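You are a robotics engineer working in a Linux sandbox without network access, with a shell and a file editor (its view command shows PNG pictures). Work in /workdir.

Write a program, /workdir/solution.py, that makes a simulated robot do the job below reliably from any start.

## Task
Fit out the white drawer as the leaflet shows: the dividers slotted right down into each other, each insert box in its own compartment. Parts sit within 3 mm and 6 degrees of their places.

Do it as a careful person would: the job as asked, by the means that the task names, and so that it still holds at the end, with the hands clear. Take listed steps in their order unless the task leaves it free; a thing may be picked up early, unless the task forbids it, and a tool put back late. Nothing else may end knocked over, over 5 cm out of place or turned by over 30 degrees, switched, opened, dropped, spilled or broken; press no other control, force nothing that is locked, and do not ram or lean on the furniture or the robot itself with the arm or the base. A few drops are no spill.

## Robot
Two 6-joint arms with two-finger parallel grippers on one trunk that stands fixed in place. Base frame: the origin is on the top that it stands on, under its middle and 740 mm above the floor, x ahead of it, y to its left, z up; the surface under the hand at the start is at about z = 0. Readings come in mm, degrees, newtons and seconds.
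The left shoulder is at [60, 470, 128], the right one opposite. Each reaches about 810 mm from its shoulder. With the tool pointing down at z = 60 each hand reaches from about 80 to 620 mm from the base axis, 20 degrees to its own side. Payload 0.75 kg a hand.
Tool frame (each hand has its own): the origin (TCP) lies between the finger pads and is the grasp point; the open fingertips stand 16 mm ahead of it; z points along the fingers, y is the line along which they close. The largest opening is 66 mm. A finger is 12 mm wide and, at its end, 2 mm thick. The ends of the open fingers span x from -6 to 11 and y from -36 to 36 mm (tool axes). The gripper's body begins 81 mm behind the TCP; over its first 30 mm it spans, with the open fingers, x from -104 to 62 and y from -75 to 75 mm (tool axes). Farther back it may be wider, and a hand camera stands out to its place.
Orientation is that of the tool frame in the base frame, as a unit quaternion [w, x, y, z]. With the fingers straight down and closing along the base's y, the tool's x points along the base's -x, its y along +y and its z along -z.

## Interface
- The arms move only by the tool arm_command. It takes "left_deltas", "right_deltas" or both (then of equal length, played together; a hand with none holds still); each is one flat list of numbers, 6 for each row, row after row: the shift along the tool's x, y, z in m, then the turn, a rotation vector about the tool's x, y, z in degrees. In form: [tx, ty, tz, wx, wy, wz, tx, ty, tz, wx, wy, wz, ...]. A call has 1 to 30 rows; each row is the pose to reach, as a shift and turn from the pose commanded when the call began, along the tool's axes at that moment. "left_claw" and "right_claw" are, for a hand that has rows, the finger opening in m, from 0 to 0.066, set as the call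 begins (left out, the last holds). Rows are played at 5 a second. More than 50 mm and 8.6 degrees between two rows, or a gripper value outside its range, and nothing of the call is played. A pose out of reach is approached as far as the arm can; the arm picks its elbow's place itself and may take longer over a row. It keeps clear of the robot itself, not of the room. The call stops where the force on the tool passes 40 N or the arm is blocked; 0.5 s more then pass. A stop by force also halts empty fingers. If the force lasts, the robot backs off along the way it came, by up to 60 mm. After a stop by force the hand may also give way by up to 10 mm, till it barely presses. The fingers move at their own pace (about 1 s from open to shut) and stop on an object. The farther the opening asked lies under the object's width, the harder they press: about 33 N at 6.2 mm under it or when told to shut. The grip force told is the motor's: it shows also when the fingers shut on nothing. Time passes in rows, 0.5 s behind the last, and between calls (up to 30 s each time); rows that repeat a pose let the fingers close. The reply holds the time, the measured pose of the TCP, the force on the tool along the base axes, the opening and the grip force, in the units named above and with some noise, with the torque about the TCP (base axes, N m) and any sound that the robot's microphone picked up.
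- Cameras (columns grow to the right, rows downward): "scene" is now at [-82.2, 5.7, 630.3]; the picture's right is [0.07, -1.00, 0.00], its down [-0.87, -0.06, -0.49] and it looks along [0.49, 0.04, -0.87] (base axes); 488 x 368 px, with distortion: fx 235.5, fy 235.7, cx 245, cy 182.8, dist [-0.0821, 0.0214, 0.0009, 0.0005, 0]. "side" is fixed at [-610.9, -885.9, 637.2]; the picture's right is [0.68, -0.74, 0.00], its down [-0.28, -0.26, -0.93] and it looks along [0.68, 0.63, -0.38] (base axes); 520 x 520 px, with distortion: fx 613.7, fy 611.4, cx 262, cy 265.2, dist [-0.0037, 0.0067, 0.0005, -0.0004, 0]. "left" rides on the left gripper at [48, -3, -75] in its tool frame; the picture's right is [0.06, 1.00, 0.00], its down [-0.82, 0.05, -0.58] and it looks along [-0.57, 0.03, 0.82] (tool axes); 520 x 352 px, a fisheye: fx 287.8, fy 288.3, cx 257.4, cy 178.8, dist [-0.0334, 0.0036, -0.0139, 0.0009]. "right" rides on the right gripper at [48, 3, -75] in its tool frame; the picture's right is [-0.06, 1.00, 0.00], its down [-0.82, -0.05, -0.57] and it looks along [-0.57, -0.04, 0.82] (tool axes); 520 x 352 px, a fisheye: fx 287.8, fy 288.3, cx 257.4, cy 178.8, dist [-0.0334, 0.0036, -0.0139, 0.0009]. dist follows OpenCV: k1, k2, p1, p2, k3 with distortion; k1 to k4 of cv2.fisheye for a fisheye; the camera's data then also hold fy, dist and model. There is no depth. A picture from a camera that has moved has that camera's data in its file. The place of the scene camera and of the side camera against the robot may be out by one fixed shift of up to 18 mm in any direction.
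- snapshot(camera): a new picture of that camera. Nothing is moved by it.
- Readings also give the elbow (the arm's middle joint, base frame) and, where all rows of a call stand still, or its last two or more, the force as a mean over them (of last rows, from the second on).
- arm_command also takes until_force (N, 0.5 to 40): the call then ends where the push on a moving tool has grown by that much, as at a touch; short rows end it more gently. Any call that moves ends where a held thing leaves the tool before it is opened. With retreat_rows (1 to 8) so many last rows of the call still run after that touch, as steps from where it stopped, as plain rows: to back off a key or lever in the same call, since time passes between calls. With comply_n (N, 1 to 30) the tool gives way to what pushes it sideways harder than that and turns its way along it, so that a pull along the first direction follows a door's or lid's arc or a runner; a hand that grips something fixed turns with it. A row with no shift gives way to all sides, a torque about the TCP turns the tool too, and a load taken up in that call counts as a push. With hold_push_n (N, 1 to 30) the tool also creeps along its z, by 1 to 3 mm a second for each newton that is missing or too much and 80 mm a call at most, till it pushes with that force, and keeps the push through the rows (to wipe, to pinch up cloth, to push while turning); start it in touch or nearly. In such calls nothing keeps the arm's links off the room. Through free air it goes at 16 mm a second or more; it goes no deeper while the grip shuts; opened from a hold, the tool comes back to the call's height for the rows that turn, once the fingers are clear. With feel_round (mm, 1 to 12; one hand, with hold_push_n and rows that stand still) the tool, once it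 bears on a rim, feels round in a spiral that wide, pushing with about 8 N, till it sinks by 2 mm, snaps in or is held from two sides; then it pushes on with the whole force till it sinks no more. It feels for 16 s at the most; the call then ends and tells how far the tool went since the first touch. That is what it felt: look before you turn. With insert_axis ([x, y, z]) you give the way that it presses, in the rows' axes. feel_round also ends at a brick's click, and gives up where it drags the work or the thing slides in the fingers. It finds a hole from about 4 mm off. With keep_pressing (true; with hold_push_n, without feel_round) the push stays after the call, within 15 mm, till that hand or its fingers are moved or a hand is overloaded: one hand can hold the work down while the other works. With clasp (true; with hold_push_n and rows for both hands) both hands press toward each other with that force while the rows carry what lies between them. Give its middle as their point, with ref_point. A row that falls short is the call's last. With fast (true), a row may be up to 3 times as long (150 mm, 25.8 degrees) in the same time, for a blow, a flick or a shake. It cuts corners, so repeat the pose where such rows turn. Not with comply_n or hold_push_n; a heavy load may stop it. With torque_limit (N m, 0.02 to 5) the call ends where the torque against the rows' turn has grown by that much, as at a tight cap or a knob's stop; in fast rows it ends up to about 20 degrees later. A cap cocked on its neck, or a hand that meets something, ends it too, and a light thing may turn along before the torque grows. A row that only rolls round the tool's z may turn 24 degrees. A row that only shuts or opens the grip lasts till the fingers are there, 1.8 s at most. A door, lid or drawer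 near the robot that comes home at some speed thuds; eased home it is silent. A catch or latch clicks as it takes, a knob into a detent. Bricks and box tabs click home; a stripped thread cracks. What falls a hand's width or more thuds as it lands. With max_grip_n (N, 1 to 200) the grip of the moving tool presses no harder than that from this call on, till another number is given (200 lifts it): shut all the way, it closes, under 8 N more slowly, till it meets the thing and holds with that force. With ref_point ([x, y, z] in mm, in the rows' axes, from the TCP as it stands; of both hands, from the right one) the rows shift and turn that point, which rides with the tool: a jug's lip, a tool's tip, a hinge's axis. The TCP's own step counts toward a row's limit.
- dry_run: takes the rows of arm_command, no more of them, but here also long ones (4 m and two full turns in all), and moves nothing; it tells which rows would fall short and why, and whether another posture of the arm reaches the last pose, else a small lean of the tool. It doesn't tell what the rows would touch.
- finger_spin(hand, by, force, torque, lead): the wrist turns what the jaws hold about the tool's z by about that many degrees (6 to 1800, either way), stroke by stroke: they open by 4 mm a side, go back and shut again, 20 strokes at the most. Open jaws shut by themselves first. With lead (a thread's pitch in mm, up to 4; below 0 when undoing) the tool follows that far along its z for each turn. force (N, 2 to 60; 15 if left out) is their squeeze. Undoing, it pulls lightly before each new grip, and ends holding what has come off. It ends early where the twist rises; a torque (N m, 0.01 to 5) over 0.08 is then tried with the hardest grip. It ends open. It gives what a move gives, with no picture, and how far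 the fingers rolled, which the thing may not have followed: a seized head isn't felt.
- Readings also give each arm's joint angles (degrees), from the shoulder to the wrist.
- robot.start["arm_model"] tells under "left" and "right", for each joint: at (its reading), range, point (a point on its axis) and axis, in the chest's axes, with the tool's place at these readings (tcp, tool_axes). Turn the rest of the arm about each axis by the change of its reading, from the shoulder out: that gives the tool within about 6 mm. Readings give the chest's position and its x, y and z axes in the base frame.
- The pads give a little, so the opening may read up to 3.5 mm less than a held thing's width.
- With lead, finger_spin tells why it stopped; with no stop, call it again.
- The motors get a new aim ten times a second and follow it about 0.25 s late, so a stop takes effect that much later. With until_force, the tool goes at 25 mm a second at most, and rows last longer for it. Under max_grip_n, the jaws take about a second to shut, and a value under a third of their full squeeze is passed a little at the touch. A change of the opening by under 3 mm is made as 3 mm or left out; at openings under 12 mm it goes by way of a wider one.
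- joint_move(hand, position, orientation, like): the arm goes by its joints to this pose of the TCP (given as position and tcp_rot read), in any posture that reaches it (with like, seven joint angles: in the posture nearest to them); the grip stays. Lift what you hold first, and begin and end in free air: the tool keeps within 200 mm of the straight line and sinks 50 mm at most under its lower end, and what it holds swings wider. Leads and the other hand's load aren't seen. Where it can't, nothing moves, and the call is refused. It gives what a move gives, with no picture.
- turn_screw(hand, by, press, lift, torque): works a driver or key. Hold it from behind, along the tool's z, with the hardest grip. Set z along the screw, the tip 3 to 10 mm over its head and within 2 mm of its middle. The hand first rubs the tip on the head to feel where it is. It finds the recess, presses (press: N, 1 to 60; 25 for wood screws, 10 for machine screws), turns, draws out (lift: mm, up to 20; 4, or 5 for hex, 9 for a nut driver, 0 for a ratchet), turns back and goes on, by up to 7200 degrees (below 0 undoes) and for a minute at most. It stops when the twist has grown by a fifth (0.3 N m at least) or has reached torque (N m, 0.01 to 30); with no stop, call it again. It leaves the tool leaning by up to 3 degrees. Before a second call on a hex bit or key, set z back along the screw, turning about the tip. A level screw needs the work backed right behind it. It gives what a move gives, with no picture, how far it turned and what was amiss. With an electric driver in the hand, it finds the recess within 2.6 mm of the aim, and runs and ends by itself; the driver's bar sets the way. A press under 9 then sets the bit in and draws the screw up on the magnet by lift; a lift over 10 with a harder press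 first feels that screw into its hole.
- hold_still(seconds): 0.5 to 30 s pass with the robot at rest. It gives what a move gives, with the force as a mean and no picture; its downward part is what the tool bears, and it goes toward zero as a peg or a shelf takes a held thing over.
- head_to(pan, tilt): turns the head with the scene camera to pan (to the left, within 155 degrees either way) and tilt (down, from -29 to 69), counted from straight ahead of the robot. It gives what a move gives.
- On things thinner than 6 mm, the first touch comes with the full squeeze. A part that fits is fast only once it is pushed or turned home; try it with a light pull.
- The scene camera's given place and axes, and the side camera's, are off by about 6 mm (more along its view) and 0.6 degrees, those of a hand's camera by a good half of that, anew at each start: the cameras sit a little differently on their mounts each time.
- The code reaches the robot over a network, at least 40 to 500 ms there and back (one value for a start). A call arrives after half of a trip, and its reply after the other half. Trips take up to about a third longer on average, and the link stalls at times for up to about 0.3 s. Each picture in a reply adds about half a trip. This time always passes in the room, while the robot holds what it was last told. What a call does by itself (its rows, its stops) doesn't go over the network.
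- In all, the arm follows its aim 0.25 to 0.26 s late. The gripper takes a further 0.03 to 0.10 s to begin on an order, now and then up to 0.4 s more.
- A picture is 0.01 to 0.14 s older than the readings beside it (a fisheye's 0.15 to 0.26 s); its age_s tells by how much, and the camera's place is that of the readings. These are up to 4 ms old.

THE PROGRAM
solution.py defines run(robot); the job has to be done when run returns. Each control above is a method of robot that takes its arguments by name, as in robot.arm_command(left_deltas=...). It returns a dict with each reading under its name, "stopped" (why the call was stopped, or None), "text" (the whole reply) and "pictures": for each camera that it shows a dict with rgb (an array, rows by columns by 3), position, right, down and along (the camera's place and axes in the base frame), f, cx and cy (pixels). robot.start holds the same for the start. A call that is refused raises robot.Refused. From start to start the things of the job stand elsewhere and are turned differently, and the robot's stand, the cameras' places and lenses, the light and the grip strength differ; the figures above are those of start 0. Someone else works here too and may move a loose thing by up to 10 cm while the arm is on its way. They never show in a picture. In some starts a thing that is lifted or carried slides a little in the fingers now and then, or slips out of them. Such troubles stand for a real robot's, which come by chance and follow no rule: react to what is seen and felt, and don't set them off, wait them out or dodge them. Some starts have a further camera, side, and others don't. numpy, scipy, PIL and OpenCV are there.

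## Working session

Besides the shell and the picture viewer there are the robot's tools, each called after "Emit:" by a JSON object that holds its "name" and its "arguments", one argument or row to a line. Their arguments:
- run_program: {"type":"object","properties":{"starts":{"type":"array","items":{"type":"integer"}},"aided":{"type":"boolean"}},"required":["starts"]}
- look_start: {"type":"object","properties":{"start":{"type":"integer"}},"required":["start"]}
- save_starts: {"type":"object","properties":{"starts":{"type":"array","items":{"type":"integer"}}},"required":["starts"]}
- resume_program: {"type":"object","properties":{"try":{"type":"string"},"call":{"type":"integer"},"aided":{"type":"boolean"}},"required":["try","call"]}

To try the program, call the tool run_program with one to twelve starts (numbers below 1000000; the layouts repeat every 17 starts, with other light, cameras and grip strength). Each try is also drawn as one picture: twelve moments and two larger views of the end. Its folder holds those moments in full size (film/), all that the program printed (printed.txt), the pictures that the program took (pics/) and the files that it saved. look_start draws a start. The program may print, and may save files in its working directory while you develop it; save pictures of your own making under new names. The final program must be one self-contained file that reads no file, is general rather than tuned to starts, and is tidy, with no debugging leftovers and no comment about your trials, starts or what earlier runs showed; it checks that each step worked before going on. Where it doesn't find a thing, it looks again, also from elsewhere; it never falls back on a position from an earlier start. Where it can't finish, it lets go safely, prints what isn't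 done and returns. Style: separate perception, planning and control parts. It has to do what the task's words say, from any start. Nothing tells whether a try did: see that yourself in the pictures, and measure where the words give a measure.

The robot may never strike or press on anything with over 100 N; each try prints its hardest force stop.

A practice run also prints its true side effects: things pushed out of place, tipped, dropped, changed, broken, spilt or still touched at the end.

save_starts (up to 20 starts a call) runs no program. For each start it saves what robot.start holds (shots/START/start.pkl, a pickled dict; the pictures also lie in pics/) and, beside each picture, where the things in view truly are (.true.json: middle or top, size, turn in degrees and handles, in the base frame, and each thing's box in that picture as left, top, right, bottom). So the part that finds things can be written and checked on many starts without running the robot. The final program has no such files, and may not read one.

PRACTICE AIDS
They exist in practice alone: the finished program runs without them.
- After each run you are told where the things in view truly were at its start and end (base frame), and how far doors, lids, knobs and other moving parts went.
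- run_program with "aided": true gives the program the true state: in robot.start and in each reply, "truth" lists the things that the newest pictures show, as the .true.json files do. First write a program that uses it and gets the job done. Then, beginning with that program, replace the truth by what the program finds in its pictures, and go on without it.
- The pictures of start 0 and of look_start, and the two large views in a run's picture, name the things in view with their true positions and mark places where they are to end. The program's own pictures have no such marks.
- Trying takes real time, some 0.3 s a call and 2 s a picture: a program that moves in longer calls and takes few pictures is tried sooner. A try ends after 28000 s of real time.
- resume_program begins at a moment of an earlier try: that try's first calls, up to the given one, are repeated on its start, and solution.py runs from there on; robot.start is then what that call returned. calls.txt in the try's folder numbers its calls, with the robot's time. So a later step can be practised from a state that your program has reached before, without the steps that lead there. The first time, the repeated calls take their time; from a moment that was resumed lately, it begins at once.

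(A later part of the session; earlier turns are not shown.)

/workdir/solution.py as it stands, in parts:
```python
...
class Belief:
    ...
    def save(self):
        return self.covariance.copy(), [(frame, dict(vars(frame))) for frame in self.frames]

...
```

View /workdir/runs/032_start1028/film.png

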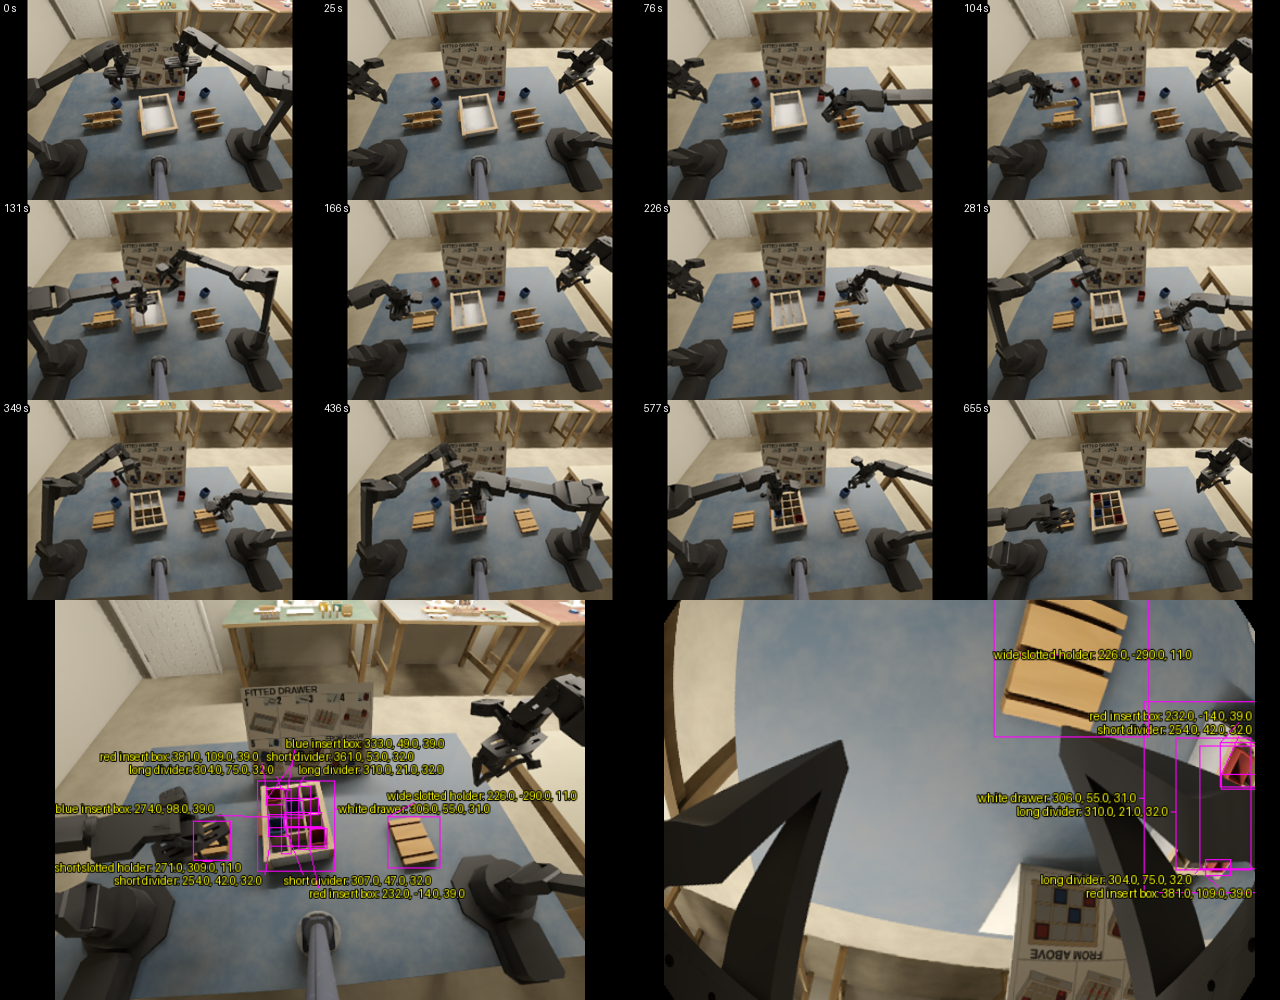

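View /workdir/runs/032_start1035/film.png

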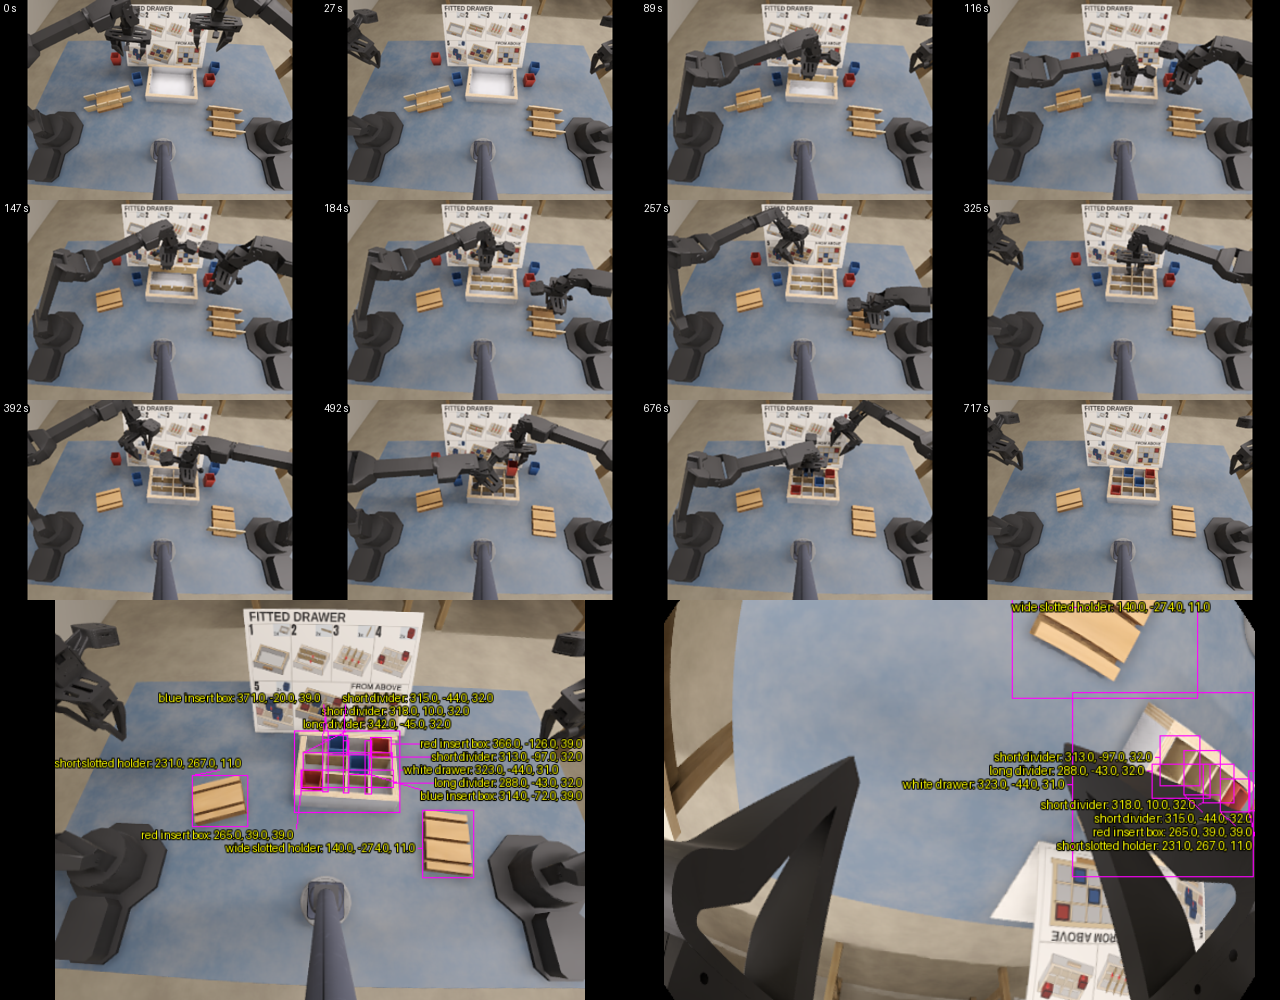

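```bash
cd /workdir && python3 - <<'EOF'
from PIL import Image
import glob
fs=[sorted(glob.glob(f'runs/032_start{s}/pics/*_{n}.png'))[-1] for s in (1030,1033) for n in ('left','right')]
W=Image.new('RGB',(1560,1056))
for i,f in enumerate(fs): W.paste(Image.open(f).resize((780,528),Image.LANCZOS),((i%2)*780,(i//2)*528))
W.save('/tmp/m2.png'); print(fs)
EOF
md5sum solution.py runs/031_start1012/solution.py runs/032_start1035/solution.py; grep -nE "truth|open\(|note\(|pickle|imwrite" solution.py; grep -c Trouble runs/03[12]_start*/printed.txt | grep -v ':0'
```

```text
['runs/032_start1030/pics/413_left.png', 'runs/032_start1030/pics/410_right.png', 'runs/032_start1033/pics/414_left.png', 'runs/032_start1033/pics/411_right.png']
92fb0c5318cb6134ea300aa5e3e9fb02  solution.py
92fb0c5318cb6134ea300aa5e3e9fb02  runs/031_start1012/solution.py
92fb0c5318cb6134ea300aa5e3e9fb02  runs/032_start1035/solution.py
runs/031_start1014/printed.txt:1
runs/031_start1018/printed.txt:2
runs/032_start1024/printed.txt:1
runs/032_start1028/printed.txt:1
```

View /tmp/m2.png

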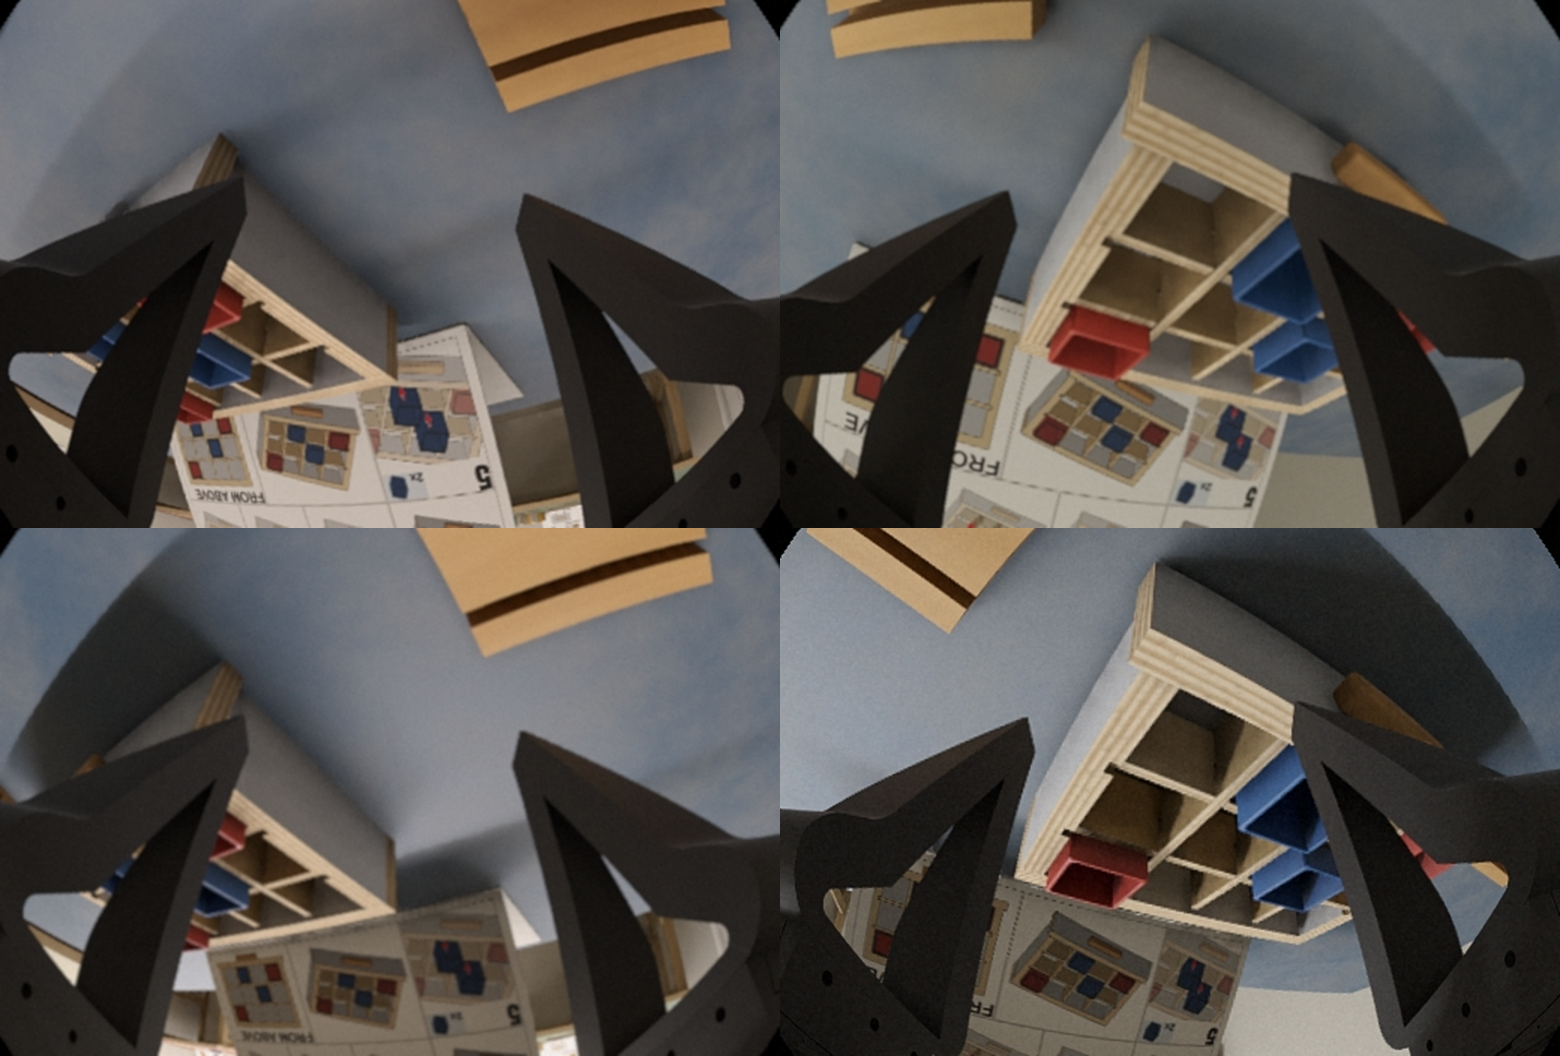

